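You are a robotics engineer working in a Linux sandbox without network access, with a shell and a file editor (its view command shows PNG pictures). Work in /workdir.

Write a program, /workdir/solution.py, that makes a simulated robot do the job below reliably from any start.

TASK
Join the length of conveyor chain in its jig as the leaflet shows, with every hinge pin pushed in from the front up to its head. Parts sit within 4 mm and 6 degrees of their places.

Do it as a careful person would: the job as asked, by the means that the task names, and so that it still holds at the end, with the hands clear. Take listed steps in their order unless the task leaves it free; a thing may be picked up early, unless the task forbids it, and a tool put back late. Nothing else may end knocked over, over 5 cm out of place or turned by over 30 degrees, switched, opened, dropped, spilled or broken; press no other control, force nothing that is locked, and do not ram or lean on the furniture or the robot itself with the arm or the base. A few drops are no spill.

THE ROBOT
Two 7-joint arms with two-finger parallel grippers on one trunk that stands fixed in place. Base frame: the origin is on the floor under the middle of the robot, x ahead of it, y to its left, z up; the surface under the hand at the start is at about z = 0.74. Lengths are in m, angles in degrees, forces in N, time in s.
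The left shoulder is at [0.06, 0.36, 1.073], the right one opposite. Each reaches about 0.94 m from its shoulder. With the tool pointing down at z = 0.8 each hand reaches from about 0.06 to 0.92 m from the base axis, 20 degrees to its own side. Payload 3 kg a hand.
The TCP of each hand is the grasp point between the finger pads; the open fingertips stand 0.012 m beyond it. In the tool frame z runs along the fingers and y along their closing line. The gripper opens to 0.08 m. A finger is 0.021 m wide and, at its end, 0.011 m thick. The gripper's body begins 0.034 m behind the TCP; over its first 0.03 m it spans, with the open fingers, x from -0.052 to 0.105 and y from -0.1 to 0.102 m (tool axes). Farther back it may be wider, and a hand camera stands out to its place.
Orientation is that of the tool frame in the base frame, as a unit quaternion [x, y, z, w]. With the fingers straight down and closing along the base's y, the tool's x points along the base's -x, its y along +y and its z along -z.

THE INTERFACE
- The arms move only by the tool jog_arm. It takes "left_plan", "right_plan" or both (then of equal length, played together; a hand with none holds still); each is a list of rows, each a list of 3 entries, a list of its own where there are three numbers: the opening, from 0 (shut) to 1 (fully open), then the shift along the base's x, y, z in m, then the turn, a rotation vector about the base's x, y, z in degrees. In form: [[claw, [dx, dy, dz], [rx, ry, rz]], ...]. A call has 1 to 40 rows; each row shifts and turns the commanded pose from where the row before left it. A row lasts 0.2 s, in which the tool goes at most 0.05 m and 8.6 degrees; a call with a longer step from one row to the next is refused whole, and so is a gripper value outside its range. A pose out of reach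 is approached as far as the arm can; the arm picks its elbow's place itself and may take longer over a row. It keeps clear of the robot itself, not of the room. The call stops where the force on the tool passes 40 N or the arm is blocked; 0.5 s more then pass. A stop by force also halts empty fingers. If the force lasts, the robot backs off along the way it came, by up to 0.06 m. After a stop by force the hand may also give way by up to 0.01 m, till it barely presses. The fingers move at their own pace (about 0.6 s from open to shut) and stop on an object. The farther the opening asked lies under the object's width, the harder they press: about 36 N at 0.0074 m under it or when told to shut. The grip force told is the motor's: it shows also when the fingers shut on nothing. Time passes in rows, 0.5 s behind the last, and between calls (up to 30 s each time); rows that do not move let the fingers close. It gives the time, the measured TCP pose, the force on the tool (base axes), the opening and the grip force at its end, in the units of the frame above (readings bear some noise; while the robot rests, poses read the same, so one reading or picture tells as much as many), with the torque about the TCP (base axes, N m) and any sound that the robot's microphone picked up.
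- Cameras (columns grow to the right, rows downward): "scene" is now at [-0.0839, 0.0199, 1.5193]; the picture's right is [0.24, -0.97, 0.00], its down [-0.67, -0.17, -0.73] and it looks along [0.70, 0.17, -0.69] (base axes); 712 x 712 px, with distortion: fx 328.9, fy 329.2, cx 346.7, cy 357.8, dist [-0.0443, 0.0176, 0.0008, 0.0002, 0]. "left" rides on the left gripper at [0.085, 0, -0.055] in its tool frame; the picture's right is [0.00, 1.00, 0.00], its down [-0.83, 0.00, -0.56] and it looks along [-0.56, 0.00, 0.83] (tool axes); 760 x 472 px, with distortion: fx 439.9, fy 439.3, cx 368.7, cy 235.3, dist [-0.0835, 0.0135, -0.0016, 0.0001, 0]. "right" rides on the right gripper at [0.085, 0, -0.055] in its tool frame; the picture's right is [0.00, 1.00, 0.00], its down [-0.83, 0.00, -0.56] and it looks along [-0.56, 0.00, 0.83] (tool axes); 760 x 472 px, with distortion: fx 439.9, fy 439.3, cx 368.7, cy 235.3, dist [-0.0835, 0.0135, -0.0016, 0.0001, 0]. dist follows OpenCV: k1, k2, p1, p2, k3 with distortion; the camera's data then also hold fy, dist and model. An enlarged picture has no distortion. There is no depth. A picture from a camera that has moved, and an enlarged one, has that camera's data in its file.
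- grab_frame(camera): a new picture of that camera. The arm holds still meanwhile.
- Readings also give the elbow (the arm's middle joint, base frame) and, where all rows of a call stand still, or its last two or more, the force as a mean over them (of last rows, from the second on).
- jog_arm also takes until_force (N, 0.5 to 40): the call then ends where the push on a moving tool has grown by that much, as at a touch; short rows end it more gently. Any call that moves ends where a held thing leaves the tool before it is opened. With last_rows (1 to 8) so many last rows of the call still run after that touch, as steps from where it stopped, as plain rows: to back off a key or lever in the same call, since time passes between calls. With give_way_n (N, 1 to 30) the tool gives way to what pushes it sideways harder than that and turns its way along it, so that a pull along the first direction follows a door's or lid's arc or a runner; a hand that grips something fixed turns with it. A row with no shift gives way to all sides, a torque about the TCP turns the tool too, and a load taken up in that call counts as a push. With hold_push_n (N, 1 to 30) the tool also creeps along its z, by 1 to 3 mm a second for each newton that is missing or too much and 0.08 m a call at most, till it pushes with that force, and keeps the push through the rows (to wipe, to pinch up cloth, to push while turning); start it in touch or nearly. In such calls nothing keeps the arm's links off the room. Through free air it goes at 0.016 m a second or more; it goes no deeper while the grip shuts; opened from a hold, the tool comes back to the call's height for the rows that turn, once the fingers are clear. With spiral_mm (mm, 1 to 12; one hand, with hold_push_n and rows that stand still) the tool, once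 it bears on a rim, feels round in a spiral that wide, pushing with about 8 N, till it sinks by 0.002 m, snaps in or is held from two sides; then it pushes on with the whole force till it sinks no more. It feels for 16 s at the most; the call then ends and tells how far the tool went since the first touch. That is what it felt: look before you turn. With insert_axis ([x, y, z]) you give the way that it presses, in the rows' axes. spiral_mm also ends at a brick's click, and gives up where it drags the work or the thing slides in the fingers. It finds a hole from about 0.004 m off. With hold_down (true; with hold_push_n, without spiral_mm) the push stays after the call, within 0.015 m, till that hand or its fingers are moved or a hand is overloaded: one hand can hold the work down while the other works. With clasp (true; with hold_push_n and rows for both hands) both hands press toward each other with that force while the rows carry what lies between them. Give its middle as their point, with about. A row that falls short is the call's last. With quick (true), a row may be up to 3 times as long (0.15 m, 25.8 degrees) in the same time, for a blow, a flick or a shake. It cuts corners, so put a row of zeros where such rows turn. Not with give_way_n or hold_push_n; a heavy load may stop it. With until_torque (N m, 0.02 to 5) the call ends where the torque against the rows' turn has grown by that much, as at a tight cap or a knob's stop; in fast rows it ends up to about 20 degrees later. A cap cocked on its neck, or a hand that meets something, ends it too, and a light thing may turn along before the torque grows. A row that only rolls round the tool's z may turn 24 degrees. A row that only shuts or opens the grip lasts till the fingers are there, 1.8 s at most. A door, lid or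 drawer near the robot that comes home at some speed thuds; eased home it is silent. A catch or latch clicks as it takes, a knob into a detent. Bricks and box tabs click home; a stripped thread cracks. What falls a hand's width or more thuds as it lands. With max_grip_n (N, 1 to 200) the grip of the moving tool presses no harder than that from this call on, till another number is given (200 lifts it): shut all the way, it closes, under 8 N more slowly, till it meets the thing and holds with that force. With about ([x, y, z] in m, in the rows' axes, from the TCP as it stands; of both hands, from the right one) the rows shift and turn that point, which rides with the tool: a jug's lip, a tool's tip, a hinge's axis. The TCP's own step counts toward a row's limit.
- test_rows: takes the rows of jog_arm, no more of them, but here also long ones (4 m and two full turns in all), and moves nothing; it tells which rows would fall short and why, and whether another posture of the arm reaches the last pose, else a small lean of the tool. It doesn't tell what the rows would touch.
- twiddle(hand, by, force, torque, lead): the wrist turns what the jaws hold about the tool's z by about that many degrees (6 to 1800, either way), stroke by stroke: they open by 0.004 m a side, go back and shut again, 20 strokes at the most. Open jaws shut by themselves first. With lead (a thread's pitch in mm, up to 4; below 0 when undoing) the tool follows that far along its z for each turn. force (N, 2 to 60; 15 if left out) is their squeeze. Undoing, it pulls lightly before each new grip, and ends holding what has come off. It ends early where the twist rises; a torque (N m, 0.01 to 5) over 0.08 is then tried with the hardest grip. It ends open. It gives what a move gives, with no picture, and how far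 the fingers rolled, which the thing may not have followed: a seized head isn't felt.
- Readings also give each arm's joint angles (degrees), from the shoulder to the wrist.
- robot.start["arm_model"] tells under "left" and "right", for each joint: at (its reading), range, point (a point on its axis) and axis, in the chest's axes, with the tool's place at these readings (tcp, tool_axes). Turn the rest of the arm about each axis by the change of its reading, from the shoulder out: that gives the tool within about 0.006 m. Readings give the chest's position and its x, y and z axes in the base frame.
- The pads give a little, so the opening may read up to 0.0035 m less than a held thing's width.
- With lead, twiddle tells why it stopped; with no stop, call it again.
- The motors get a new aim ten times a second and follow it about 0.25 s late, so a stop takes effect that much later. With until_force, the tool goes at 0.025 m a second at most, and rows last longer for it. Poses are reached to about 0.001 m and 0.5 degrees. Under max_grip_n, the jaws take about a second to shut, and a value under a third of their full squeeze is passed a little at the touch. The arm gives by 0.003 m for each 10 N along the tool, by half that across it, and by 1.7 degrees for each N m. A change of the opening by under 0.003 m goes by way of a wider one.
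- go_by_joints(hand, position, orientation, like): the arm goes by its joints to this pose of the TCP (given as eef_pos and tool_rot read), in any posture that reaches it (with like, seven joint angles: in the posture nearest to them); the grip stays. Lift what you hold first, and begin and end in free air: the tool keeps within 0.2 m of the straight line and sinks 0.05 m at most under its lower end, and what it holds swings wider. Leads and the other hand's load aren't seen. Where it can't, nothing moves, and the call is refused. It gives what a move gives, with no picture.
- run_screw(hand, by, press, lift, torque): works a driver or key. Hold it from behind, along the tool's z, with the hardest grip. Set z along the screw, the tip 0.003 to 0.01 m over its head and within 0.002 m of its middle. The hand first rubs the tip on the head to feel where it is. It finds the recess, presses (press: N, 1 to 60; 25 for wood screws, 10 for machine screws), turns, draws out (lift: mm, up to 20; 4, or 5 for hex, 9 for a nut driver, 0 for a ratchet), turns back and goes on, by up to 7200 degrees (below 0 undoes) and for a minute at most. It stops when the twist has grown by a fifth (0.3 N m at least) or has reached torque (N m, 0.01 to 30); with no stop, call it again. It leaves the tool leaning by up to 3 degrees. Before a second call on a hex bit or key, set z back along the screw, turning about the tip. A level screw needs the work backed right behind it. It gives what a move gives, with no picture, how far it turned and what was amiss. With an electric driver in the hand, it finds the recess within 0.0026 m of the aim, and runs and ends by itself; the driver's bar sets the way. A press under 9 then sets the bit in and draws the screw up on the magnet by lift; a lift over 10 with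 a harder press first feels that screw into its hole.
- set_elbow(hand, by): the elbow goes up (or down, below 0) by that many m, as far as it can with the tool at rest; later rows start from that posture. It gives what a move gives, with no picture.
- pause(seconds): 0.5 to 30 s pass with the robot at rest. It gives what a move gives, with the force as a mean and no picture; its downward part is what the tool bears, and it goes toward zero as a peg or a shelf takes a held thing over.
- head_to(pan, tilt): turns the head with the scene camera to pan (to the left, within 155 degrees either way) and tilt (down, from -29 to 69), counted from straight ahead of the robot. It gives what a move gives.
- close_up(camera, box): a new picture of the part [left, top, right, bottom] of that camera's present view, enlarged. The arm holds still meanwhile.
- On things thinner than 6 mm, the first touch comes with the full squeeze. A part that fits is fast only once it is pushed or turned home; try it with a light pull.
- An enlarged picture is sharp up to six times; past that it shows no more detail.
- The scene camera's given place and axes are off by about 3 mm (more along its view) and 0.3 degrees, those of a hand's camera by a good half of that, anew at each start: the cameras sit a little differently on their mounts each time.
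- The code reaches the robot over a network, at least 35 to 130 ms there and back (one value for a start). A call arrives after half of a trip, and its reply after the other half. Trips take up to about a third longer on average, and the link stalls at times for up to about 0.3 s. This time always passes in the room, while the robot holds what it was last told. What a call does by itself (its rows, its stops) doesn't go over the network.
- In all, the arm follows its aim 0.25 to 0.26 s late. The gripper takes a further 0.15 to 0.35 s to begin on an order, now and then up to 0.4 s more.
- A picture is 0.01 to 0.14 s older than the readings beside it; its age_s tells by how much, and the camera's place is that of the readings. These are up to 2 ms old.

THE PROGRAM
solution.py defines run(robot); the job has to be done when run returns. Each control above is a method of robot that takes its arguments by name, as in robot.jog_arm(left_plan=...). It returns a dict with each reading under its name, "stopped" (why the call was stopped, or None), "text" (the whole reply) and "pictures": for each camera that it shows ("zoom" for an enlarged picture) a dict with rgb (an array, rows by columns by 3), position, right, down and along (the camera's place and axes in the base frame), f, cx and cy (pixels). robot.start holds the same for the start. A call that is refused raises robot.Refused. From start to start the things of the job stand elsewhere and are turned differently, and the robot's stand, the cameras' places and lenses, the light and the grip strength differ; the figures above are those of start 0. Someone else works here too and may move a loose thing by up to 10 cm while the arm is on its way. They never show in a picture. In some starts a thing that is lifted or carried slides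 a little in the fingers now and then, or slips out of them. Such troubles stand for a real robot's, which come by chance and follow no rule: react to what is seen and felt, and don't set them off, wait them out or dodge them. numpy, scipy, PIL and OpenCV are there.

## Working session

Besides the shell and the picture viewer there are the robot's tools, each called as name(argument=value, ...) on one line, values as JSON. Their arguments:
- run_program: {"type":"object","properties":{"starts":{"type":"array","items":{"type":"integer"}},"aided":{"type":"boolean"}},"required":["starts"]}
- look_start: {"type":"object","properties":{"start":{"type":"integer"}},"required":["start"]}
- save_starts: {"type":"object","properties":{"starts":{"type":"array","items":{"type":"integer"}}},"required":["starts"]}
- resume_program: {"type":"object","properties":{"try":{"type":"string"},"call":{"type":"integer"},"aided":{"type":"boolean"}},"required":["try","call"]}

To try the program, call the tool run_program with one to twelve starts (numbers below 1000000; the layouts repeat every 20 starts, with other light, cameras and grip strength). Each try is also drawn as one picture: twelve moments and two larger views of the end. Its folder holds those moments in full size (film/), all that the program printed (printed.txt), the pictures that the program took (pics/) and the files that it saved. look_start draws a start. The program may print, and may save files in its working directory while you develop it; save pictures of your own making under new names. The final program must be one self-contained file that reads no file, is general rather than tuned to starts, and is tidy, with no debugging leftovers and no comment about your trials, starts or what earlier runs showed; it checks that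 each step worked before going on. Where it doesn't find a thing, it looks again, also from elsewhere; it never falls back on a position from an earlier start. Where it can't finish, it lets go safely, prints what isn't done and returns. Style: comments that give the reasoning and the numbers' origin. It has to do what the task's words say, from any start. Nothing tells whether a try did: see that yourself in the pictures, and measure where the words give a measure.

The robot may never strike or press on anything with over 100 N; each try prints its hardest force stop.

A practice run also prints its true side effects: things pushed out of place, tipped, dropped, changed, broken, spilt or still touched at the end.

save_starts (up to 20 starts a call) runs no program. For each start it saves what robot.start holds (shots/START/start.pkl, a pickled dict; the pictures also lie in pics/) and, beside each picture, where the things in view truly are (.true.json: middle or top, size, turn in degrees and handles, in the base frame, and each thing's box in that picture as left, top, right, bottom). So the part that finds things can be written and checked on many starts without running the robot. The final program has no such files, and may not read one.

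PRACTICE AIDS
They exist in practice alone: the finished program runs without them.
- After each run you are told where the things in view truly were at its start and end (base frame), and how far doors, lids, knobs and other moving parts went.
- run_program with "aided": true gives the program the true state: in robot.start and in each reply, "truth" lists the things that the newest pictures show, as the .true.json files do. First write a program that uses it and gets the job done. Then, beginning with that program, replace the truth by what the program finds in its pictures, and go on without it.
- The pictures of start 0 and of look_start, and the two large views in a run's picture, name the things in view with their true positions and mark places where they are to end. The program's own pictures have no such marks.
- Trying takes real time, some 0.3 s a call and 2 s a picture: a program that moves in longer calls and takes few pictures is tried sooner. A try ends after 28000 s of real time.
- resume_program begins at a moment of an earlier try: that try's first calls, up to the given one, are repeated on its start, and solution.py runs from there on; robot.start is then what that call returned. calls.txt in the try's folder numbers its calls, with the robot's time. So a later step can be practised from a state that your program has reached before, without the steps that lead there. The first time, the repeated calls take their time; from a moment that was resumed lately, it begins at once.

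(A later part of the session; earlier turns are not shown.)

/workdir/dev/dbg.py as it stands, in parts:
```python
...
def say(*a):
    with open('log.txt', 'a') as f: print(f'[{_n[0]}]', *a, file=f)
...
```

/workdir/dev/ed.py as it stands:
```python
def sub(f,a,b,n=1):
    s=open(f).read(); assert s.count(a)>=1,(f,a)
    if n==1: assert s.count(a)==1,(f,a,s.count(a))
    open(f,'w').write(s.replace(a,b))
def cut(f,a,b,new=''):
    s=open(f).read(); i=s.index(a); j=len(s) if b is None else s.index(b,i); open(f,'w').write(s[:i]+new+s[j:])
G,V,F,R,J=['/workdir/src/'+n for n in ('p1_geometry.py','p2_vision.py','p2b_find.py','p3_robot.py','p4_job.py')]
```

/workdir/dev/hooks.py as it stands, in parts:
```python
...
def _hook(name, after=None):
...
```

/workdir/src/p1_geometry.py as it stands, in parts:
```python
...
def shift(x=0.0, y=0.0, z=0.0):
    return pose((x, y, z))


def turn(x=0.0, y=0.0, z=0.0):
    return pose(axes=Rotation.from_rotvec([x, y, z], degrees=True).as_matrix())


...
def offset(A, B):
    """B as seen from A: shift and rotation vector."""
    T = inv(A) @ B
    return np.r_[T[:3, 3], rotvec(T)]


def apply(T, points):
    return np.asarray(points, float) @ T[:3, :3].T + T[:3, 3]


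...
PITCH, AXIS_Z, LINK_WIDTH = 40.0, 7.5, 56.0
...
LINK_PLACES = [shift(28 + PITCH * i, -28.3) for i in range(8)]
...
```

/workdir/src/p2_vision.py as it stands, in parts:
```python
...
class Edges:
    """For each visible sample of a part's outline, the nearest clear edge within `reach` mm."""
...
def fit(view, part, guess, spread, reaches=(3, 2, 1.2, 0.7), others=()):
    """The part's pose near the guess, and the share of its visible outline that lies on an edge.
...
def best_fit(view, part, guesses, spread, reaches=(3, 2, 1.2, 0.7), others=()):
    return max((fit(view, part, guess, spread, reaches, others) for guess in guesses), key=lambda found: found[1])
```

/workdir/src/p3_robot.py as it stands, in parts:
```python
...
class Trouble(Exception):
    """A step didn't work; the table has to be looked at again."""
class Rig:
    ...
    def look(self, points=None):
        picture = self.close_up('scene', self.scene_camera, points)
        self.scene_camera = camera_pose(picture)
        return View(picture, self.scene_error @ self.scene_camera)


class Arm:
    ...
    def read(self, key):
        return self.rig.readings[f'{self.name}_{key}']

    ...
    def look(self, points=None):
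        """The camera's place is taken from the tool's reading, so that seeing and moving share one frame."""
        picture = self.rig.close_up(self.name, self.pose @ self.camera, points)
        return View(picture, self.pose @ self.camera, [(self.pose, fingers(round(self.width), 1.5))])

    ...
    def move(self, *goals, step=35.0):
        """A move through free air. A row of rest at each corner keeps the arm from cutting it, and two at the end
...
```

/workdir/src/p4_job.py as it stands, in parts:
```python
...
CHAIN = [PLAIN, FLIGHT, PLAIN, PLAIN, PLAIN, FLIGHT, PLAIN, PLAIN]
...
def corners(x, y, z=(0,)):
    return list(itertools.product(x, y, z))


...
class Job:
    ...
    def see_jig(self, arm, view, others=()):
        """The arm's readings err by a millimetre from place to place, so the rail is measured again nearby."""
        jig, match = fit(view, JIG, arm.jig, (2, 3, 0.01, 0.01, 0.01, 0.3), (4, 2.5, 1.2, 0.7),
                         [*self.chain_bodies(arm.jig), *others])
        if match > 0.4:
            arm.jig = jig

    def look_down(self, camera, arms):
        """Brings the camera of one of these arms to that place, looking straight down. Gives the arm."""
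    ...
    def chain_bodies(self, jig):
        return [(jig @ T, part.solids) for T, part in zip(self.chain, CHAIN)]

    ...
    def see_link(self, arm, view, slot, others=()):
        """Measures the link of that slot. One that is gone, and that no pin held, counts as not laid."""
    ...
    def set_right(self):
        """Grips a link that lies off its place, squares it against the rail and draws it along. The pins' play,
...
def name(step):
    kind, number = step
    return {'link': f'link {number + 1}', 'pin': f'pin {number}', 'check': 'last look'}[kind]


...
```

```bash
cd /workdir && sed -n 1,420p src/p4_job.py
```

```text
# ------------------------------------------------------------------------------------------------
# The job
# ------------------------------------------------------------------------------------------------

# The leaflet: the links from left to right, and its steps 2 to 9. Pin i joins links i - 1 and i.
CHAIN = [PLAIN, FLIGHT, PLAIN, PLAIN, PLAIN, FLIGHT, PLAIN, PLAIN]
STEPS = [('link', 0), ('link', 1), ('pin', 1), ('link', 2), ('link', 3), ('pin', 2), ('pin', 3),
         ('link', 4), ('link', 5), ('pin', 4), ('pin', 5), ('link', 6), ('link', 7), ('pin', 6), ('pin', 7)]

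TABLE = 740.0       # from the task; the jig gives the exact height
CRUISE = 85.0       # of fingers and load over the table: 10 mm more than the flights in the jig
PIN_LANE = [box((20, 320), (-150, -56), (0, 50))]     # where the fingers bring the pins in
LINK_LANE = [box((-20, 50), (-40, 40), (0, 40))]      # where they bring a link in, seen from its place
RACK_PINS = -7.0    # the pins' axes in their rack, from the height of the jig's bed
PIN_DROOP = 2.8     # a pin on the table rests on its head and its tip
PINCH = 8.0         # things are held this far beyond the TCP, so that the hand's body clears the flights


class Grip:
    """A way to hold a part: the tool's pose seen from the part, the opening before, the width held."""

    def __init__(self, point, spin, lean, opening, width, cost, slack=0):
        self.tool = shift(*point) @ turn(z=spin) @ DOWN @ turn(y=lean) @ shift(z=-PINCH)
        self.opening, self.cost = opening, cost
        self.widths = width - slack - 3.6, width + slack + 1        # the pads give by up to 3.5 mm

    def holds(self, width):
        return self.widths[0] < width < self.widths[1]


@functools.lru_cache(maxsize=None)
def grips(part):
    """The grips of cost 0 leave room for the jig's rail. The others are for a link that is far off or
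    hemmed in, which is first put down somewhere handier. Leaning the hand adds 3.5 mm of reach a degree."""
    if part is PIN:     # the head is pinched at the pads' front edge, the shaft points to the camera's side
        return [Grip((0, -10.5, lean / 10), -90, lean, 17, HEAD_WIDTH, lean / 10) for lean in (0, 12, 22)]
    found = []
    for spin, lean in itertools.product((0, 180), (0, 10, -10, 20, -20, 30, -30, 42)):
        cost = 10 + abs(lean) / 10
        found.append(Grip((0, 0, 11), spin, lean, 68, LINK_WIDTH, cost if lean else 0))
        found.append(Grip((-11, 0, 11), spin, lean, 64, LINK_WIDTH, cost + 2))        # by the fork
        if part is FLIGHT:
            found.append(Grip((0, 0, 32), spin + 90, lean, 24, 6, cost + 2))            # by the flight
        elif abs(lean) < 25:        # one finger on the tongue's tip, one in the fork, which is 28 mm wide
            found.append(Grip((7.7, 0, 7.5 + abs(lean) / 8), spin + 90, lean, 50, 39.4, cost + 2 + abs(lean) / 5))
        # As a last resort: a link is 73 mm across its corners, so the open hand goes over it at any heading.
        found += [Grip((-4, 0, 11.5), spin + skew, lean, 80, LINK_WIDTH, cost + 12, 20) for skew in range(20, 180, 20)]
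    return found


def corners(x, y, z=(0,)):
    return list(itertools.product(x, y, z))


def near(bodies, T, distance):
    return [(P, solids) for P, solids in bodies if apart(P, T) < distance + norm(solids[0].points, axis=1).max()]


class Load:
    """What a hand carries: the thing as it lay, and its pose seen from the tool."""

    def __init__(self, arm, thing, grip, T):
        self.arm, self.thing, self.grip, self.pose = arm, thing, grip, T

    def tool(self, T):
        """Where the tool is when the thing is at T."""
        return T @ inv(self.pose)


class Job:
    def __init__(self, robot):
        self.rig = Rig(robot)
        self.arms = [Arm(self.rig, 'left'), Arm(self.rig, 'right')]
        self.table, self.jig, self.leaflet, self.rack = TABLE, None, None, None
        self.loose = []         # things that lie about
        self.seen = []          # every place where something has lain: the table surely reaches there
        self.chain = []         # poses of the links in the jig, seen from the jig
        self.threaded = set()   # joints with a pin in them
        self.pinned = set()     # joints whose pin is home
        self.attempts = []      # (arm, grip, place) of each pick that was begun and hasn't worked
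        self.carried = None

    # ---- looking ----

    def survey(self):
        """Takes stock with the scene camera, the arms out of its way."""
        if self.jig is None:
            self.locate_jig()
        for arm in self.arms:
            self.park(arm)
        self.loose = []
        for x in ((-420, 220), (120, 720)):     # in two halves, for about 1 mm a pixel
            self.note(self.rig.look(apply(self.jig, corners(x, (-330, 330), (-BED_HEIGHT,)))), self.jig)
        if self.rack is None:
            self.locate_rack()

    def locate_jig(self):
        """Finds the jig with the scene camera and measures it with a hand's. The difference, up to 10 mm, is
        the scene camera's error, which is then taken out of all its pictures."""
        for arm in self.arms:
            self.park(arm)
        pan, tilt = self.rig.robot.start['head pan, tilt']
        for turned_by in (0, 25, -25):
            self.rig.call('head_to', pan=pan + turned_by, tilt=tilt)
            seen = find_jig(self.rig.look(), self.table)
            if seen is not None:
                seen = find_jig(self.rig.look(apply(seen, corners((-80, 420), (-120, 80)))), self.table)
            if seen is not None:
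                seen = upright(seen)
                behind = apply(seen, corners((-220, 560), (100, 480), (-BED_HEIGHT, 260)))
                self.leaflet = find_leaflet(self.rig.look(behind), seen)
                if self.leaflet is not None:
                    break
        else:
            raise Trouble('the jig and its leaflet are not in sight')
        arm = max(self.arms, key=lambda arm: arm.spare_reach(seen @ DOWN))
        self.calibrate(arm, seen)
        self.rig.scene_error = arm.jig @ inv(seen)
        self.jig, self.leaflet = arm.jig, self.rig.scene_error @ self.leaflet
        self.table = self.jig[2, 3] - BED_HEIGHT

    def locate_rack(self):
        """The rack reaches 20 mm beyond its row of pins. A shoulder may hide part of that from the scene camera."""
        if not self.lying(PIN):
            self.search(PIN)
        for looks in range(3):
            pins = [apply(inv(self.jig), t.middle) for t in self.lying(PIN)]
            if not pins:
                raise Trouble('the pins are nowhere to be seen')
            (left, _, _), (right, _, _), y = np.min(pins, 0), np.max(pins, 0), np.median(pins, 0)[1]
            if len(pins) >= len(CHAIN) - 1 or looks == 2:
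                break
            self.note(self.look_down(self.jig @ shift((left + right) / 2, y - 40, 260), self.arms).look(), self.jig)
        self.rack = [box((left - 20, right + 20), (y - 16, y + 36), (-BED_HEIGHT, -3))]

    def calibrate(self, arm, guess):
        """The camera's place on the hand and the arm's readings are each 1 to 2 mm off what is told. So the
        camera is set by the fingertips that it sees, and the jig is measured in this arm's own readings."""
        arm.opening = 80.0
        end = min((shift(x, -25) for x in (25, JIG_LENGTH - 25)), key=lambda T: apart(guess @ T, shift(*arm.shoulder)))
        for x, y in ((0, -20), (-50, -20), (50, -20), (0, 30), (0, -60)):       # black tips need a light ground
            self.look_down(guess @ end @ shift(x, y, 190), [arm])
            view = arm.look()
            view.blockers = []
            tips, match = fit(view, RUBBER_TIPS, arm.pose, (5, 5, 5, 0.2, 0.05, 0.2), (5, 3, 1.5, 0.7))
            if match > 0.75:
                arm.camera = inv(tips) @ view.pose
                break
        else:
            raise Trouble(f'the {arm.name} camera does not show the fingertips')
        view = arm.look(apply(guess @ end, corners((-70, 70), (-50, 55))))

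        def measured(guess):
            T, match = fit(view, JIG, guess, (10, 10, 0.01, 0.01, 0.01, 0.3), (14, 8, 4, 2, 1), self.chain_bodies(guess))
            if match < 0.35:
                raise Trouble(f'the {arm.name} camera does not show the jig')
            return T

        jig = measured(guess)
        arm.jig = measured(shift(z=self.feel_bed(arm, jig)) @ jig)

    def feel_bed(self, arm, jig):
        """How much higher the bed is than thought. The rail is too narrow to show that in one picture."""
        bodies = [*self.chain_bodies(jig), (self.leaflet, LEAFLET), *(t.body for t in self.loose)]
        spots = [jig @ shift(x, -30, FINGERTIP) @ turn(z=spin) @ DOWN for x in range(50, 320, 25) for spin in (-90, 0, 180)]
        for T in sorted(spots, key=lambda T: norm(offset(arm.aim, T))):
            if arm.spare_reach(T) > 10 and self.room(T, 0, bodies) > 12:
                arm.opening = 0.0
                self.travel(arm, shift(z=14) @ T)
                if not arm.feel((0, 0, -28), 3, 1.2):
                    raise Trouble('the bed is not where it seems to be')
                return arm.pose[2, 3] - T[2, 3]
        return 0.0

    def see_jig(self, arm, view, others=()):
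        """The arm's readings err by a millimetre from place to place, so the rail is measured again nearby."""
        jig, match = fit(view, JIG, arm.jig, (2, 3, 0.01, 0.01, 0.01, 0.3), (4, 2.5, 1.2, 0.7),
                         [*self.chain_bodies(arm.jig), *others])
        if match > 0.4:
            arm.jig = jig

    def look_down(self, camera, arms):
        """Brings the camera of one of these arms to that place, looking straight down. Gives the arm."""
        tools = [camera @ turn(z=spin) @ DOWN @ turn(y=34) @ shift(*-CAMERA[:3, 3]) for spin in (-90, 90, 0, 180)]
        ways = [(arm.parked, i, arm, T) for arm in arms for i, T in enumerate(tools)
                if arm.spare_reach(T) > 10 and gap([(T, HAND)], [(self.leaflet, LEAFLET)]) > 10]
        if not ways:
            raise Trouble('no hand reaches over the place to look at')
        _, _, arm, T = min(ways, key=lambda way: way[:2])
        self.travel(arm, T)
        return arm

    def ground(self, point):
        """What is under that point: 'bed', 'rack' or 'table'."""
        x, y, _ = apply(inv(self.jig), point)
        if -20 < x < 357 and -60 < y < 14:
            return 'bed'
        return 'rack' if self.rack and self.rack[0].distance(np.array([x, y, -15])) < 0 else 'table'

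    def lying(self, part):
        return [thing for thing in self.loose if thing.part is part]

    def in_chain(self, thing):
        """Whether it is one of the links that are laid."""
        return any(thing.part is part and apart(self.jig @ T, thing.pose) < 22 for T, part in zip(self.chain, CHAIN))

    def note(self, view, jig):
        """Enters the links and pins that the view shows, in place of what was known there. Gives them."""
        def on(*grounds):
            return lambda T: apart(T, jig @ shift(JIG_LENGTH / 2)) < 650 and self.ground(T[:3, 3]) in grounds

        links, pins, bed = [], [], jig[2, 3]
        for z, ground in ((bed - BED_HEIGHT, 'table'), (bed, 'bed')):
            links += find_plain(view, z, on(ground)) + find_flights(view, z, on(ground))
            pins += find_pins(view, z + HEAD_WIDTH / 2, PIN_DROOP, on(ground)) if self.rack else []
        pins += find_pins(view, bed + RACK_PINS, 0, on('rack') if self.rack else on('table'))
        found = distinct([t for t in links if t.match > 0.42 and not self.in_chain(t)], 30)
        found += distinct([t for t in pins if t.match > 0.5], 8)
        found = [t for t in found if view.inside(view.project(apply(t.pose, t.part.points))).all()]
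        self.loose = found + [old for old in self.loose if not any(
            new.part is old.part and norm((new.middle - old.middle)[:2]) < (15 if old.part is PIN else 40) for new in found)]
        self.seen += [t.middle[:2] for t in found]
        return found

    def search(self, part):
        """Looks over the table with the hands' cameras, for a thing that the scene camera doesn't show."""
        for x, y in itertools.product((170, -100, 420, -330), (-100, 60)):
            with contextlib.suppress(Trouble):
                arm = self.look_down(self.jig @ shift(x, y, 300), self.arms)
                if any(t.part is part for t in self.note(arm.look(), self.jig)):
                    return

    # ---- getting about ----

    def chain_bodies(self, jig):
        return [(jig @ T, part.solids) for T, part in zip(self.chain, CHAIN)]

    def obstacles(self, arm, but=None):
        jig = self.jig if arm.jig is None else arm.jig
        bodies = [(jig, JIG_BODY), (self.leaflet, LEAFLET)] + self.chain_bodies(jig)
        return bodies + [t.body for t in self.loose if t is not but] + ([(jig, self.rack)] if self.rack else [])

    def room(self, T, opening, bodies):
        """How far the hand at that pose stays from the bodies and from the table."""
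        solids = HAND + fingers(opening)
        lowest = min(apply(T, s.points)[:, 2].min() for s in solids)
        return min(lowest - self.table, gap([(T, solids)], near(bodies, T, 170)))

    def travel(self, arm, goal):
        """Up, across and down to the goal. The other arm makes way first."""
        for other in self.arms:
            if other is not arm:
                self.park(other)
        if arm.parked:
            arm.swing(self.gate(arm, goal))
        start, end = self.aloft(arm, arm.aim), self.aloft(arm, goal)
        if apart(start, end) > 25 or norm(offset(start, end)[3:]) > 15:
            arm.move(start, self.before_leaflet(start), self.before_leaflet(end), end, goal)
        else:
            arm.move(*([start, end] if apart(arm.aim, goal) > 3 else []), goal)

    def aloft(self, arm, T):
        """The pose raised so that the hand and its load pass over everything on the table."""
        points = [solid.points for solid in HAND + fingers(80)]
        if self.carried and self.carried.arm is arm:
            points.append(apply(self.carried.pose, self.carried.thing.part.points))
        return shift(z=max(0, self.table + CRUISE - apply(T, np.concatenate(points))[:, 2].min())) @ T

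    def before_leaflet(self, T):
        """The pose drawn back so that the hand, which sweeps 150 mm round the TCP, can turn before the leaning sheet."""
        if self.leaflet is None:
            return T
        _, y, z = apply(inv(self.leaflet), T[:3, 3])
        limit = min(z + 30, 265) * np.tan(np.radians(LEAFLET_LEAN)) - 175
        return shift(*self.leaflet[:3, 1] * min(0, limit - y)) @ T

    def gate(self, arm, T):
        """Toward that pose at shoulder height, over the leaflet's top: where the arm swings in and out."""
        way = (T[:3, 3] - arm.shoulder) * [1, 1, 0]
        return pose(arm.shoulder + unit(way) * np.clip(norm(way), 420, 540), T[:3, :3])

    def park(self, arm):
        """Out to the side and up, clear of the table, the scene camera and the other arm."""
        if not arm.parked:
            if arm.aim[2, 3] < self.table + 280:
                start = self.aloft(arm, arm.aim)
                arm.move(start, self.before_leaflet(start), self.gate(arm, start), step=45)
            angle = self.rig.robot.start['head pan, tilt'][0] + 55 * arm.side
            arm.swing(shift(*arm.shoulder) @ turn(z=angle) @ shift(420) @ DOWN)
            arm.parked = True

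    # ---- picking up and putting down ----

    def risk(self, arm, thing, grip, T=None, more=()):
        """0 if the arm can well take or leave the thing at T (where it lies, if left out) with that grip;
        it grows as the hand comes closer than 3 mm to something, and is infinite where there is no way."""
        T = thing.pose if T is None else T
        if arm.spare_reach(T @ grip.tool) < 6:
            return np.inf
        others = [body for body in self.obstacles(arm, thing) if thing.part is not PIN or body[1] is not self.rack]
        room = self.room(T @ grip.tool, grip.opening, [*others, *more])
        failures = sum(a is arm and g is grip and apart(place, T) < 12 for a, g, place in self.attempts)
        return np.inf if room < -6 else 2 * max(0, 3 - room) ** 2 + 10 * failures

    def inspect(self, arm, thing, grip):
        """Looks at the thing from over its grip. Gives it as it lies now; it may have been moved."""
        arm.opening = grip.opening
        self.travel(arm, self.aloft(arm, shift(z=55) @ thing.pose @ grip.tool))
        self.loose = [t for t in self.loose if t is not thing]
        found = [t for t in self.note(arm.look(), arm.jig) if t.part is thing.part and norm(t.middle - thing.middle) < 25]
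        if not found:
            self.attempts.append((arm, grip, thing.pose))
            raise Trouble('a part is no longer where it was')
        return min(found, key=lambda t: norm(t.middle - thing.middle))

    def take(self, things, plan):
        """Picks up one of the things, as plan(things) says once the hand's camera has seen it from there."""
        thing, arm, grip, spot = plan(things)
        for _ in range(4):
            if arm.jig is None:
                self.calibrate(arm, self.jig)
            looker, thing = arm, self.inspect(arm, thing, grip)
            thing, arm, grip, spot = plan([thing])
            tool = thing.pose @ grip.tool
            if arm is looker and apart(arm.aim, tool) < 25 and norm(offset(arm.aim, tool)[3:]) < 15:
                break
        else:
            raise Trouble('the part cannot be made out')
        self.attempts.append((arm, grip, thing.pose))
        arm.opening = grip.opening
        self.travel(arm, shift(z=arm.aim[2, 3] - tool[2, 3]) @ tool)
        touched = arm.creep(shift(z=12) @ tool, 4, 5) or arm.settle(tool, 1.0, 3)
        if touched and arm.pose[2, 3] > tool[2, 3] + 2:
            raise Trouble('the hand met something on the way down')
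        if not grip.holds(arm.grip(0)):
            arm.grip(grip.opening)
            raise Trouble('the fingers did not close on the part as they should')
        self.attempts.pop()
        self.loose.remove(thing)
        held = inv(arm.pose) @ thing.pose
        held[1, 3] = inv(grip.tool)[1, 3]       # closing has centred it
        self.carried = Load(arm, thing, grip, held)
        return spot

    def see_held(self, view):
        """Measures how the carried thing sits in the fingers. It can slide and tip between the pads only."""
        load = self.carried
        arm, part = load.arm, load.thing.part
        if not load.grip.holds(arm.width):
            raise Trouble('the part has slipped out of the fingers')
        across = np.abs(load.pose[1, :3])       # the closing line, in the thing's axes
        spread = np.r_[3 - 2 * across, 0.7 + 5 * across]
        if part is PIN:
            spread[4] = 0.01
        T, match = fit(view, part, arm.pose @ load.pose, spread)
        if match < 0.75:
            pivot = arm.pose @ shift(z=PINCH)
            slips = itertools.product((-6, 0, 6), (-5, 0, 5), (-24, -12, 0, 12, 24))
            guesses = [pivot @ shift(x, 0, z) @ turn(y=tip) @ inv(pivot) @ arm.pose @ load.pose for x, z, tip in slips]
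            T, match = fit(view, part, best_fit(view, part, [T] + guesses, spread, (4, 2, 1))[0], spread)
        if match < 0.5:
            raise Trouble('the carried part is not to be made out')
        load.pose = inv(arm.pose) @ T
        return T

    def put_down(self, T):
        """Sets the carried thing down at T, by touch."""
        load = self.carried
        arm, tool = load.arm, load.tool(T)
        self.travel(arm, shift(z=25) @ tool)
        if not arm.creep(shift(z=8) @ tool, 2, 3):
            arm.feel((0, 0, -14), 2, 0.7)
        if arm.pose[2, 3] > tool[2, 3] + 13:        # more than it can have slid in the fingers
            self.attempts.append((arm, load.grip, T))
            raise Trouble('something is in the way of putting the part down')
        self.let_go()
        self.loose.append(Thing(load.thing.part, T))

    def let_go(self):
        self.carried.arm.grip(self.carried.grip.opening)
        self.carried = None

    def handy(self, thing, slot, T=None, more=()):
        """Whether an arm can take the link (at T) straight to that slot."""
        return any(self.can_lay(arm, grip, slot) and arm.spare_reach((thing.pose if T is None else T) @ grip.tool) > 15
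                   and self.risk(arm, thing, grip, T, more) == 0
                   for arm in self.arms for grip in grips(thing.part) if not grip.cost)

    def free_spot(self, arm, thing, grip, slot):
        """A near place on the table for the link that is in nobody's way and from where it can go into its slot."""
        points = np.array(self.seen + [p[:2] for p in apply(self.jig, corners((-40, 380), (-90, 40)))])
        table = ConvexHull(points).equations
        spots = [self.jig @ shift(x, y, -BED_HEIGHT) for x in range(-300, 600, 25) for y in range(-250, 200, 25)]
        spots = [T for T in spots if (table @ [*T[:2, 3], 1]).max() < 5 and apart(T, thing.pose) > 30]
        others = self.obstacles(arm, thing) + [(self.jig, PIN_LANE)] * (thing.part is FLIGHT)
        for spot in sorted(spots, key=lambda T: apart(T, thing.pose) + apart(T, self.jig @ LINK_PLACES[slot]) / 2):
            if gap([(spot, thing.part.solids)], near(others, spot, 80)) > 25:
                turns = [spot @ turn(z=angle) for angle in range(0, 360, 30)]
                for T in sorted(turns, key=lambda T: norm(offset(T, thing.pose)[3:])):
                    if self.risk(arm, thing, grip, T) < 1 and self.handy(thing, slot, T):
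                        return T
        return None

    def fetch(self, part):
        if not self.lying(part):
            self.survey()
        if not self.lying(part):
            self.search(part)
        if not self.lying(part):
            raise Trouble('the part is nowhere to be seen')
        return self.lying(part)

    def clear_way(self, lane):
        """Puts loose links aside that lie in the lane, a list of (pose, solids)."""
        for _ in range(3):
            blocking = [t for t in self.loose if t.part is not PIN and gap([t.body], lane) < 5]
            if blocking:
                self.take_link(blocking, min(len(self.chain), len(CHAIN) - 1), aside=True)
```

```bash
cd /workdir && sed -n 421,1000p src/p4_job.py
```

```text
    # ---- links ----

    def can_lay(self, arm, grip, slot):
        return all(arm.spare_reach(self.jig @ LINK_PLACES[slot] @ shift(x) @ grip.tool) > 12 for x in (0, 20))

    def plan_link(self, things, slot, aside=False):
        """The best of these links to take, with arm, grip and the spot to put it first (None: straight into the jig)."""
        flights = [(self.jig @ T, part.solids) for T, part in zip(LINK_PLACES, CHAIN) if part is FLIGHT]
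        options = []
        for thing in things:
            # First go the links that the flights will hem in once they stand in the jig, or that lie in the pins' way.
            usable = [(arm, grip) for arm in self.arms for grip in grips(thing.part) if arm.spare_reach(thing.pose @ grip.tool) > 6]
            hemmed = not self.handy(thing, slot, more=flights) and self.handy(thing, slot)
            urgency = 4 * hemmed + 4 * (thing.part is FLIGHT and gap([thing.body], [(self.jig, PIN_LANE)]) < 0)
            if not any(self.risk(arm, thing, grip, more=flights) < 2 for arm, grip in usable):
                urgency = 20
            for arm, grip in usable:
                direct = not aside and not grip.cost and self.can_lay(arm, grip, slot)
                cost = (0 if direct else max(grip.cost, 9)) + 1.5 * arm.parked - urgency
                options.append((cost - min(arm.spare_reach(thing.pose @ grip.tool), 50) / 25, thing, arm, grip, direct))
        best, least = None, np.inf
        for cost, thing, arm, grip, direct in sorted(options, key=lambda option: option[0]):
            if cost < least and (cost := cost + self.risk(arm, thing, grip)) < least:
                spot = None if direct else self.free_spot(arm, thing, grip, slot)
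                if direct or spot is not None:
                    best, least = (thing, arm, grip, spot), cost
        if best is None:
            raise Trouble('no link can be taken')
        return best

    def take_link(self, things, slot, aside=False):
        """Takes one of the links for that slot. False if it had to be (or was to be) put aside instead."""
        spot = self.take(things, lambda things: self.plan_link(things, slot, aside))
        if spot is not None:
            self.put_down(spot)
        return spot is None

    def add_link(self, slot):
        self.clear_way([(self.jig @ LINK_PLACES[slot], LINK_LANE)])
        things = self.fetch(CHAIN[slot])
        for _ in range(4):
            if self.take_link(things, slot):
                break
            things = self.loose[-1:]
        else:
            raise Trouble('the link could not be brought within reach')
        arm = self.carried.arm
        if not any(self.lay_link(slot, attempt) for attempt in range(3)):
            raise Trouble('the link does not go into its place')
        self.let_go()
        self.chain.append(LINK_PLACES[slot])
        arm.move(shift(z=60) @ arm.aim)
        self.see_links(arm, arm.look(apply(arm.jig @ LINK_PLACES[slot], corners((-70, 70), (-45, 50), (0, 20)))), slot)

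    def lay_link(self, slot, attempt):
        """The fork has only 0.5 mm of play on the tongue, less than the arm can aim. So the link is set
        against the rail, as its neighbour is, and slid home along it."""
        load, place, off_rail = self.carried, LINK_PLACES[slot], 0
        arm, thing = load.arm, load.thing
        # The last link comes in with its tongue raised over the right stop, turned about the fork's hole.
        raised = FORK_HOLE @ turn(y=-8 if slot == len(CHAIN) - 1 else 0) @ inv(FORK_HOLE)
        self.travel(arm, load.tool(arm.jig @ place @ shift(19, -2.5, 22) @ raised))
        view = arm.look()
        in_hand = [(self.see_held(view), thing.part.solids)]
        self.see_jig(arm, view, in_hand)
        if slot:
            self.see_link(arm, view, slot - 1, in_hand)
            error = offset(place, self.chain[-1] @ shift(PITCH))
            place, off_rail = place @ shift(np.clip(error[0] + 0.3, -6, 0)), max(0, -error[1])
        held, goal = load.pose, arm.jig @ place
        along, back = goal[:3, 0], goal[:3, 1]
        # The fingers must stay above the rail, and the hand above the flights.
        if self.room(goal @ inv(held), round(arm.width), [(arm.jig, JIG.solids), *self.chain_bodies(arm.jig)[:-1]]) < -0.5:
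            raise Trouble('the link sits badly in the fingers')

        def where():
            return offset(goal, arm.pose @ held @ inv(raised))[0]

        def slide():
            arm.feel(-along * where() + back * 0.3, 7, 1.5)
            return where() < 2

        if arm.settle(goal @ shift(19, -2.5, 1.8) @ raised @ inv(held), 1.2, 3) or not arm.feel(back * 5, 2, 0.5):
            return False
        arm.feel(back * 0.4, 7, 0.5)
        start = arm.aim
        if off_rail > 0.8 or not slide():
            # Press on the tongue from farther in front and wipe back: the fork drops on and takes it to the rail.
            wipe = off_rail + 2 + attempt
            arm.move(start, shift(*-back * wipe) @ start, step=5)
            arm.feel(-along * 12, 3, 0.6)
            arm.feel(-along * 1.2 + back * (wipe + 0.3), 15, 0.25)
            if not slide():
                arm.move(start, shift(*-back * 2) @ start, step=5)
                return False
        if slot == len(CHAIN) - 1:
            level = arm.aim @ held @ inv(raised) @ inv(held)
            raised = np.eye(4)
            arm.creep(shift(*-back * 0.3) @ level, 8, 0.5)
        for _ in range(3):
            if abs(where()) > 0.5:
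                arm.feel(-along * where() * 0.8, 5, 0.5)
        arm.feel((0, 0, -4.5), 2, 0.5)
        return True

    def see_link(self, arm, view, slot, others=()):
        """Measures the link of that slot. One that is gone, and that no pin held, counts as not laid."""
        chain, place = self.chain_bodies(arm.jig), arm.jig @ LINK_PLACES[slot]
        spread, others = (3, 2, 1, 0.7, 0.7, 2), [*chain[:slot], *chain[slot + 1:], *others]
        if Edges(view, CHAIN[slot], chain[slot][0], 1, others).expected < 90:      # hidden: 300 samples in full view
            return
        T, match = fit(view, CHAIN[slot], chain[slot][0], spread, others=others)
        if match < 0.75:    # the pad's edge and the link's lie 4 mm apart and can be taken for each other
            guesses = [T] + [place @ shift(x, y) for x in (-4, 0, 4) for y in (0, -3.5, -7)]
            T, match = best_fit(view, CHAIN[slot], guesses, spread, others=others)
        error = offset(place, T)
        if match > 0.42 and np.all(np.abs(error) < (9, 12, 2, 3, 3, 8)):
            self.chain[slot] = LINK_PLACES[slot] @ shift(*error[:3]) @ turn(z=error[5])
        elif slot > max(self.threaded, default=-1):
            del self.chain[slot:]
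            raise Trouble(f'link {slot + 1} is not in its place')

    def see_links(self, arm, view, slot, others=()):
        """Measures the rail, the link of that slot and the one before it."""
        self.see_jig(arm, view, others)
        for n in range(max(slot - 1, 0), slot + 1):
            self.see_link(arm, view, n, others)

    def look_at_joint(self, slot):
        """A picture from straight over the links' front faces, where a gap under a pin's head shows."""
        place = LINK_PLACES[slot] @ shift(-PITCH / 2)
        arm = self.look_down(self.jig @ shift(place[0, 3], -LINK_WIDTH, 175), [a for a in self.arms if a.jig is not None])
        view = arm.look(apply(arm.jig @ place, corners((-65, 65), (-100, 48), (0, 10))))
        self.see_links(arm, view, slot)
        return arm, view

    def astray(self):
        """The links that need setting right, and by how much along the chain. The task allows 4 mm; a link that
        waits for its pin has to be closer to its neighbour's pitch than the pin's pointed tip can draw it."""
        found = []
        for slot, (T, place) in enumerate(zip(self.chain, LINK_PLACES)):
            waits = slot and slot not in self.threaded
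            x, y, *_, yaw = offset(place, T)
            x -= (self.chain[slot - 1][0, 3] + PITCH - place[0, 3]) if waits else 0
            if abs(x) > (1.6 if waits else 2.8) or y < -2 or abs(yaw) > 3.5:
                found.append((slot, -x))
        return found

    def set_right(self):
        """Grips a link that lies off its place, squares it against the rail and draws it along. The pins' play,
        0.7 mm each, adds up toward the right, so of the pinned links the last goes first."""
        slot, way = min(self.astray(), key=lambda found: -found[0] if found[0] in self.threaded else found[0])
        T = self.chain[slot]
        ways = [(arm.parked, arm, grip) for arm in self.arms for grip in grips(CHAIN[slot])
                if arm.jig is not None and not grip.cost and self.can_lay(arm, grip, slot)]
        _, arm, grip = min(ways, key=lambda way: way[0])
        tool = arm.jig @ shift(*T[:3, 3]) @ grip.tool
        arm.opening = grip.opening
        self.travel(arm, shift(z=20) @ tool)
        if arm.settle(tool, 0.8, 3) or not grip.holds(arm.grip(0)):
            arm.grip(grip.opening)
            raise Trouble(f'link {slot + 1} could not be gripped in the jig')
        goal = arm.pose[:3, 3] + arm.jig[:3, 0] * way
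        arm.feel(arm.jig[:3, 1] * (LINK_PLACES[slot][1, 3] - T[1, 3] + 1), 5, 0.5)
        for _ in range(3):
            if abs(miss := (goal - arm.pose[:3, 3]) @ arm.jig[:3, 0]) > 0.4:
                arm.feel(arm.jig[:3, 0] * miss, 8, 0.5)
        arm.grip(grip.opening)
        for n in range(len(self.chain) - 1, 0, -2):
            self.look_at_joint(n)

    # ---- pins ----

    def hole(self, jig, joint):
        """The pose of a pin that is home in that joint. Both links lie on the bed, so both tell its height."""
        return jig @ shift(z=(self.chain[joint - 1][2, 3] - self.chain[joint][2, 3]) / 2) @ self.chain[joint] @ FORK_HOLE

    def pin_way(self, joint, grip):
        return [self.hole(self.jig, joint) @ shift(y=y) @ grip.tool for y in (-62, -40, -20, 0)]

    def plan_pin(self, things, joint):
        """The pin, arm and grip to take. Stray pins go first; the rack is emptied from the left."""
        options = []
        for arm, grip in itertools.product(self.arms, grips(PIN)):
            reach = min(arm.spare_reach(T) for T in self.pin_way(joint, grip))
            for thing in things if reach > 8 else ():
                cost = grip.cost + 1.5 * arm.parked + apply(inv(self.jig), thing.middle)[0] / 200
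                cost -= min(reach, arm.spare_reach(thing.pose @ grip.tool), 40) / 10 + 30 * (self.ground(thing.middle) != 'rack')
                options.append((cost + self.risk(arm, thing, grip), thing, arm, grip))
        if min((option[0] for option in options), default=np.inf) == np.inf:
            raise Trouble('no pin can be taken')
        return *min(options, key=lambda option: option[0])[1:], None

    def add_pin(self, joint, retry):
        """A second pin must never be driven at the first, so after a mishap the hole is looked at first."""
        if not retry or self.see_head(joint) is None:
            self.clear_way([(T, HAND + fingers(17)) for T in self.pin_way(joint, grips(PIN)[0])])
            self.take(self.fetch(PIN), lambda things: self.plan_pin(things, joint))
            load = self.carried
            depth = self.thread_pin(joint)
            self.threaded.add(joint)
            self.let_go()
            self.press_pin(load.arm, load.grip, joint, depth, 7)
        self.seat_pin(joint)

    def thread_pin(self, joint):
        """Pushes the carried pin in as far as it goes in the fingers. Gives how far its head then stands off."""
        arm = self.carried.arm
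        self.travel(arm, self.carried.tool(self.hole(arm.jig, joint) @ shift(0, 3, 52)))
        view = arm.look(apply(self.hole(arm.jig, joint), corners((-62, 62), (-15, 70), (0, 55))))
        pin = [(self.see_held(view), PIN.solids)]
        self.see_links(arm, view, joint, pin)
        held, hole = self.carried.pose, self.hole(arm.jig, joint)

        def tool(depth, across=0.0, up=0.0):
            return hole @ shift(across, depth, up) @ inv(held)

        def depth():
            return offset(hole, arm.pose @ held)[1]

        bodies = [(arm.jig, JIG_BODY), *self.chain_bodies(arm.jig)]
        deepest = next((d for d in (2, -8, -16, -24) if gap([(tool(d), HAND)], bodies) > 0), None)
        if deepest is None:
            raise Trouble('the pin sits badly in the fingers')
        start = -PIN_LENGTH - 3
        arm.move(tool(start - 3, 0, 52), tool(start - 3, 0, 25))
        try:
            # The pointed tip finds the hole from 2 mm off. Taps of 2.5 N don't tip the pin in the fingers,
            # and its height is what one picture shows least well.
            for spot in ((0, 0), (0, -2.2), (0, 2.2), (-2.2, 0), (2.2, 0), (0, -4.4), (0, 4.4)):
                if arm.settle(tool(start, *spot), 0.6, 5, hole[:3, [0, 2]].T):
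                    raise Trouble('the hand met something in front of the jig')
                arm.creep(tool(start + 10, *spot), 2.5, 1.0)
                if depth() > -PIN_LENGTH + 2.7:
                    arm.creep(tool(deepest, *spot), 6, 1.55)
                # Held up at the tongue: the pin drags the loose fork to and fro till the holes meet.
                for drag in (-1.8, 1.8):
                    if -PIN_LENGTH + 10 < depth() < -28:
                        arm.creep(tool(depth() - 2, spot[0] + drag, spot[1]), 8, 1.0)
                        arm.creep(tool(deepest, spot[0] + drag / 2, spot[1]), 6, 1.55)
                if depth() > -28:
                    return depth()
                arm.move(tool(start, *spot), step=5)
            raise Trouble('the pin does not go into its hole')
        except Trouble:     # lifting a pin that is partly in would lift the chain
            arm.move(shift(*hole[:3, 1] * (start - 3 - depth())) @ arm.aim, step=5)
            raise

    def press_pin(self, arm, grip, joint, depth, force):
        """Pushes on the head with the shut fingertips."""
        hole = self.hole(arm.jig, joint)
        behind = hole @ shift(y=min(depth, 0) - HEAD_LENGTH - 4) @ grip.tool
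        if norm(offset(arm.aim, behind)[:3]) < 25:
            arm.move(behind, step=8)
        else:
            self.travel(arm, shift(z=15) @ behind)
            if arm.creep(behind, 4, 3):
                raise Trouble('the hand met something in front of the jig')
        arm.grip(0)
        arm.feel(hole[:3, 1] * (10 - min(depth, 0)), force, 1.0)
        arm.move(shift(*hole[:3, 1] * -6) @ arm.aim, step=8)

    def seat_pin(self, joint):
        """Looks at the head, and presses harder as long as it stands off the link."""
        self.pinned.discard(joint)
        for force in (10, 18, 28, None):
            depth = self.see_head(joint)
            if depth is None:
                raise Trouble('the pin is not in its hole')
            if depth > -0.8:
                self.pinned.add(joint)
                return
            ways = [(arm, grip) for grip in grips(PIN) for arm in sorted(self.arms, key=lambda arm: arm.parked)
                    if arm.jig is not None and min(arm.spare_reach(T) for T in self.pin_way(joint, grip)) > 8]
            if force and ways:
                self.press_pin(*ways[0], joint, depth, force)
        raise Trouble('the pin does not go home')

    def see_head(self, joint):
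        """How far the head of the pin in that joint stands off the link (below 0); None if there is no pin."""
        arm, view = self.look_at_joint(joint)
        hole, ys = self.hole(arm.jig, joint), np.arange(-1.5, -66, -0.5)
        red = view.sample(coloured(view, 'red', 0.25).astype(np.float32), view.project(apply(hole, corners((0,), ys)))) > 0.5
        if red[:10].mean() < 0.5:
            self.threaded.discard(joint)
            return None
        self.threaded.add(joint)
        guess = hole @ shift(y=ys[red][-1] + HEAD_LENGTH)
        T, match = fit(view, PIN, guess, (1, 3, 0.3, 0.3, 0.01, 0.5), others=self.chain_bodies(arm.jig))
        return offset(hole, T if match > 0.4 else guess)[1]

    # ---- the whole ----

    def put_away(self):
        """Leaves what a hand still holds in a safe place."""
        load = self.carried
        if load and load.arm.width > load.grip.widths[0]:
            spot = None if load.thing.part is PIN else self.free_spot(load.arm, load.thing, load.grip, len(self.chain))
            self.put_down(load.thing.pose if spot is None else spot)
        self.carried = None

    def recover(self):
        """After a mishap: empties the hand, checks the links that no pin holds yet and takes stock again."""
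        self.put_away()
        for slot in range(len(self.chain) - 1, max(self.threaded, default=-1), -1):
            if slot < len(self.chain):
                with contextlib.suppress(Trouble):
                    self.look_at_joint(slot)
        self.survey()

    def undone(self):
        return [(kind, n) for kind, n in STEPS if (n >= len(self.chain) if kind == 'link' else n not in self.pinned)]

    def do(self):
        failures, shaken = collections.Counter(), True
        while max(failures.values(), default=0) < 8:
            step = (self.undone() or [('check', 0)])[0]
            try:
                if shaken:
                    self.recover()
                    step, shaken = (self.undone() or [step])[0], False
                for arm in self.arms:
                    if arm.twisted:
                        self.park(arm)
                for _ in range(3):
                    if self.astray():
                        self.set_right()
                if step[0] == 'link':
                    self.add_link(step[1])
                elif step[0] == 'pin':
                    self.add_pin(step[1], failures[step] > 0)
                else:
                    for joint in sorted(self.pinned, reverse=True):
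                        self.seat_pin(joint)
                    if not self.astray():
                        break
                    raise Trouble('the chain lies off its place')
            except Trouble as trouble:
                print(f'{name(step)}: {trouble}')
                failures[step] += 1
                shaken = True

    def leave(self):
        with contextlib.suppress(Trouble):
            self.put_away()
        if self.carried:
            self.let_go()
        for arm in self.arms:
            with contextlib.suppress(Trouble):
                self.park(arm)
        left = [name(step) for step in self.undone()] + [f'link {slot + 1} in its place' for slot, _ in self.astray()]
        print('Not done: ' + ', '.join(left) if left else 'The chain is joined and every pin is home.')


def name(step):
    kind, number = step
    return {'link': f'link {number + 1}', 'pin': f'pin {number}', 'check': 'last look'}[kind]


def run(robot):
    job = Job(robot)
    try:
        job.do()
    finally:
        job.leave()
```

```bash
cd /workdir && cat dev/dbg.py dev/hooks.py dev/lg.sh dev/build.sh dev/ed.py; ls runs 2>/dev/null | tail -20; ls | head -40
```

```text
# ---- development only ----
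import pickle, sys, time
np.set_printoptions(precision=2, suppress=True, linewidth=200)
_n = [0]
_log = []
def say(*a):
    with open('log.txt', 'a') as f: print(f'[{_n[0]}]', *a, file=f)
_call = Rig.call
def _logged(self, name, **a):
    try: r = _call(self, name, **a)
    except Trouble as e: say('REFUSED', e); raise
    _n[0] += 1
    if name == 'jog_arm':
        side = 'left' if 'left_plan' in a else 'right'; rows = a[side + '_plan']
        d = np.sum([row[1] for row in rows], 0) * 1000
        say(f"   t{r['clock']:.0f} {side[0]} rows {len(rows)} d{d.round(1)} uf {a.get('until_force')} -> {np.array(r[side + '_eef_pos']) * 1000} F{np.array(r[side + '_force']).round(1)} w{r[side + '_width'] * 1000:.1f} j{np.round(r[side + '_joint angles']).astype(int).tolist()}", ('STOP ' + r['stopped'][:90]) if r['stopped'] else '', r.get('sound') or '')
    if name == 'go_by_joints':
        side = a['hand']; say(f"   t{r['clock']:.0f} {side[0]} SWING -> {np.array(r[side + '_eef_pos']) * 1000} j{np.round(r[side + '_joint angles']).astype(int).tolist()} like {np.round(a['like']).astype(int).tolist()}", r['stopped'] or '')
    return r
Rig.call = _logged
_vinit = View.__init__
def _vi(self, picture, *a, **k):
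    _vinit(self, picture, *a, **k); self.no = _n[0]; self.picture = picture; self.drawn = None
View.__init__ = _vi
def overlay(view, things, name=None, others=()):
    if view.drawn is None: view.drawn = np.clip(view.rgb[:, :, ::-1] * 1.15, 0, 255).astype(np.uint8).copy()
    im = view.drawn
    for part, T in things:
        e = Edges(view, part, T, 0.7, others)
        if not len(e.points): continue
        m = np.abs(e.misses(T))
        for p, d in zip(view.project(apply(T, e.points)), m):
            cv2.circle(im, tuple((p * 16).astype(int).tolist()), 16, (0, 255, 0) if d < 0.3 else (255, 0, 255), -1, cv2.LINE_AA, 4)
    if name is not None: cv2.imwrite(f'ov_{view.no:03d}{name}.jpg', im)
    return im
def _wrapfit(name):
    inner = globals()[name]
    def outer(view, part, guess, *a, **k):
        T, m = inner(view, part, guess, *a, **k)
        caller = sys._getframe(1).f_code.co_name
        if hasattr(Job, caller):
            g = guess[0] if isinstance(guess, list) else guess
            say(f' {caller} {name} {part.colour} match {m:.2f} off {offset(g, T)}')
            if part.colour != 'black': overlay(view, [(part, T)], '', k.get('others', a[2] if len(a) > 2 else ()))
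        return T, m
    globals()[name] = outer
_wrapfit('fit'); _wrapfit('best_fit')
def _hook(name, after=None):
    inner = getattr(Job, name)
    def outer(self, *a, **k):
        if after is None: say(name.upper(), *[x for x in a if isinstance(x, (int, str))])
        try: r = inner(self, *a, **k)
        except Trouble as e:
            if not hasattr(e, 'told'): e.told = 1; say('TROUBLE in', name, e); print(f'[{_n[0]}]', end=' ')
            raise
        if after: after(self, r, *a)
        return r
    setattr(Job, name, outer)
for _name in ('survey', 'add_link', 'add_pin', 'lay_link', 'thread_pin', 'press_pin', 'seat_pin', 'put_down', 'recover', 'search', 'set_right'): _hook(_name)
def _noted(J, found, view, jig):
    overlay(view, [(t.part, t.pose) for t in found], '')
    say(' noted', [(t.part.colour[0], *t.middle.round().astype(int).tolist(), round(heading(t.pose[:, 0])), round(float(t.match), 2)) for t in found])
_hook('note', _noted)
_hook('calibrate', lambda J, r, arm, g: say(' calibrated', arm.name, 'cam', offset(CAMERA, arm.camera), 'jig', arm.jig[:3, 3], offset(g, arm.jig)))
_plan = lambda J, r, *a: say(' plan', r[0].middle.round(), r[1].name, f'cost {r[2].cost} open {r[2].opening} risk {J.risk(r[1], r[0], r[2]):.1f} reach {r[1].spare_reach(r[0].pose @ r[2].tool):.0f}', None if r[3] is None else r[3][:2, 3].round())
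_hook('plan_link', _plan); _hook('plan_pin', _plan)
_hook('see_held', lambda J, r, *a: say(' held', offset(inv(J.carried.grip.tool), J.carried.pose)))
_hook('see_head', lambda J, r, *a: say(' head', r if r is None else round(r, 2)))
_do = Job.do
def _done(J):
    try: _do(J)
    finally: print('links', len(J.chain), 'pins', len(J.pinned), 't', round(J.rig.readings['clock']))
Job.do = _done
_hook('see_link', lambda J, r, arm, view, slot, *a: say(f'   link {slot} at', offset(LINK_PLACES[slot], J.chain[slot])[[0, 1, 2, 5]]))
#!/bin/sh
# lg.sh RUN[:START] from to [width]
r=${1%%:*}; s=${1#*:}; [ "$s" = "$1" ] && s='*'
awk -F'[][]' -v a=$2 -v b=$3 '$2>=a && $2<=b' /workdir/runs/$(printf %03d $r)_start$s/log.txt | sed 's/ j\[[^]]*\]//; s/STOP stopped in row \([0-9]*\).*as much as.*/TOUCH \1/; s/ uf None//; s/   */ /g' | cut -c1-${4:-150}
#!/bin/sh
cd /workdir && cat src/p1_geometry.py src/p2_vision.py src/p2b_find.py src/p3_robot.py src/p4_job.py "$@" > solution.py && python3 -m py_compile solution.py
def sub(f,a,b,n=1):
    s=open(f).read(); assert s.count(a)>=1,(f,a)
    if n==1: assert s.count(a)==1,(f,a,s.count(a))
    open(f,'w').write(s.replace(a,b))
def cut(f,a,b,new=''):
    s=open(f).read(); i=s.index(a); j=len(s) if b is None else s.index(b,i); open(f,'w').write(s[:i]+new+s[j:])
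G,V,F,R,J=['/workdir/src/'+n for n in ('p1_geometry.py','p2_vision.py','p2b_find.py','p3_robot.py','p4_job.py')]
006_start36
006_start37
006_start38
006_start39
007_start1
008_start1
009_start1
010_start1
011_start1
012_start1
013_start1
014_start1
015_start1
016_start1
017_start1
018_start1
019_start42
019_start45
019_start47
019_start52
__pycache__
dev
pics
runs
shots
solution.py
src
start0
```

```bash
cd /workdir && cat > dev/e20.py <<'EOF'
exec(open('/workdir/dev/ed.py').read())
sub(J, """        self.threaded = set()   # joints with a pin in them
""", """        self.gaps = {}          # by how much each joint's two holes miss each other along the chain
        self.threaded = set()   # joints with a pin in them
""")
sub(J, """        self.chain.append(LINK_PLACES[slot])
        arm.move(shift(z=60) @ arm.aim)
        self.see_links(arm, arm.look(apply(arm.jig @ LINK_PLACES[slot], corners((-70, 70), (-45, 50), (0, 20)))), slot)
""", """        self.chain.append(LINK_PLACES[slot])
        self.gaps[slot] = 0.0
        arm.move(shift(z=60) @ arm.aim)
        view = arm.look(apply(arm.jig @ LINK_PLACES[slot], corners((-70, 70), (-45, 50), (0, 20))))
        self.see_links(arm, view, (slot - 1, slot))
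""")
sub(J, "shift(np.clip(error[0] + 0.3, -6, 0))", "shift(np.clip(error[0], -6, 1.5))")
cut(J, "    def see_link(self", "    def set_right(self", '''    def see_link(self, arm, view, slot, others=()):
        """Measures the link of that slot, if it shows. One that is gone, and that no pin held, counts as not laid."""
        chain, place = self.chain_bodies(arm.jig), arm.jig @ LINK_PLACES[slot]
        spread, others = (3, 2, 1, 0.7, 0.7, 2), [*chain[:slot], *chain[slot + 1:], *others]
        if Edges(view, CHAIN[slot], chain[slot][0], 1, others).expected < 110:     # 300 samples in full view
            return False
        T, match = fit(view, CHAIN[slot], chain[slot][0], spread, others=others)
        if match < 0.75:    # the pad's edge and the link's lie 4 mm apart and can be taken for each other
            guesses = [T] + [place @ shift(x, y) for x in (-4, 0, 4) for y in (0, -3.5, -7)]
            T, match = best_fit(view, CHAIN[slot], guesses, spread, others=others)
        error = offset(place, T)
        if match > 0.42 and np.all(np.abs(error) < (9, 12, 2, 3, 3, 8)):
            self.chain[slot] = LINK_PLACES[slot] @ shift(*error[:3]) @ turn(z=error[5])
            return True
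        if slot > max(self.threaded, default=-1):
            del self.chain[slot:]
            raise Trouble(f'link {slot + 1} is not in its place')
        return False

    def see_links(self, arm, view, slots, others=()):
        """Measures the rail and the links of these slots. Pictures from different places disagree by a
        millimetre, so a joint's gap is taken only from two links in the same one."""
        self.see_jig(arm, view, others)
        shown = [slot for slot in slots if 0 <= slot < len(self.chain) and self.see_link(arm, view, slot, others)]
        for slot in shown:
            if slot - 1 in shown:
                self.gaps[slot] = self.chain[slot][0, 3] - self.chain[slot - 1][0, 3] - PITCH

    def look_at_joint(self, slot):
        """A picture from straight over the links' front faces, where a gap under a pin's head shows."""
        place = LINK_PLACES[slot] @ shift(-PITCH / 2)
        arm = self.look_down(self.jig @ shift(place[0, 3], -LINK_WIDTH, 175), [a for a in self.arms if a.jig is not None])
        view = arm.look(apply(arm.jig @ place, corners((-65, 95), (-100, 48), (0, 10))))
        self.see_links(arm, view, (slot - 1, slot, slot + 1))
        return arm, view

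    def astray(self):
        """The links that need setting right, and by how much along the chain. The task allows 4 mm; a link that
        waits for its pin has to be closer to its neighbour's pitch than the pin's pointed tip can draw it."""
        found = []
        for slot, (T, place) in enumerate(zip(self.chain, LINK_PLACES)):
            waits = slot and slot not in self.threaded
            x, y, *_, yaw = offset(place, T)
            x = self.gaps[slot] if waits else x
            if abs(x) > (1.6 if waits else 2.8) or y < -2 or abs(yaw) > 3.5:
                found.append((slot, -x))
        return found

''')
sub(J, "for n in range(len(self.chain) - 1, 0, -2):", "for n in range(len(self.chain) - 1, -1, -2):")
sub(J, """        self.see_links(arm, view, joint, pin)
""", """        self.see_links(arm, view, (joint - 1, joint), pin)
        if abs(self.gaps[joint]) > 2.5:
            raise Trouble('the holes of the joint do not meet')
""")
sub(J, """            if depth > -0.8:
""", """            if depth > (-0.6 if force else -1.0):       # the tongue's side play alone is 1 mm
""")
H='/workdir/dev/hooks.py'
sub(H, "offset(LINK_PLACES[slot], J.chain[slot])[[0, 1, 2, 5]]))", "offset(LINK_PLACES[slot], J.chain[slot])[[0, 1, 2, 5]], '' if r else 'NOT SEEN'))\n_hook('see_links', lambda J, *a: say('   gaps', {k: round(float(v), 1) for k, v in J.gaps.items()}))")
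sub(H, "finally: print('links', len(J.chain), 'pins', len(J.pinned), 't', round(J.rig.readings['clock']))", "finally: print('links', len(J.chain), 'pins', len(J.pinned), 't', round(J.rig.readings['clock']), dict(_cnt))")
sub(H, "        if after is None: say(name.upper()", "        if after is None: _cnt[name] += 1\n        if after is None: say(name.upper()")
sub(H, "def _hook(name, after=None):", "_cnt = collections.Counter()\ndef _hook(name, after=None):")
EOF
python3 dev/e20.py && dev/build.sh dev/dbg.py dev/hooks.py && grep -l "no longer" runs/*/log.txt; grep -h "TROUBLE" runs/019*/log.txt | head -30; nproc
```

```text
runs/010_start1/log.txt
runs/012_start1/log.txt
runs/013_start1/log.txt
[187] TROUBLE in lay_link the left arm stopped: stopped in row 12 (left hand): the held thing left the tool; the commanded pose is now the measured one
[337] TROUBLE in add_link the hand met something on the way down
[346] TROUBLE in add_link the hand met something on the way down
[43] TROUBLE in see_link link 1 is not in its place
[88] TROUBLE in see_link link 1 is not in its place
[134] TROUBLE in see_link link 1 is not in its place
[193] TROUBLE in see_link link 1 is not in its place
[238] TROUBLE in see_link link 1 is not in its place
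[298] TROUBLE in see_link link 1 is not in its place
[343] TROUBLE in see_link link 1 is not in its place
[419] TROUBLE in see_link link 1 is not in its place
2
```

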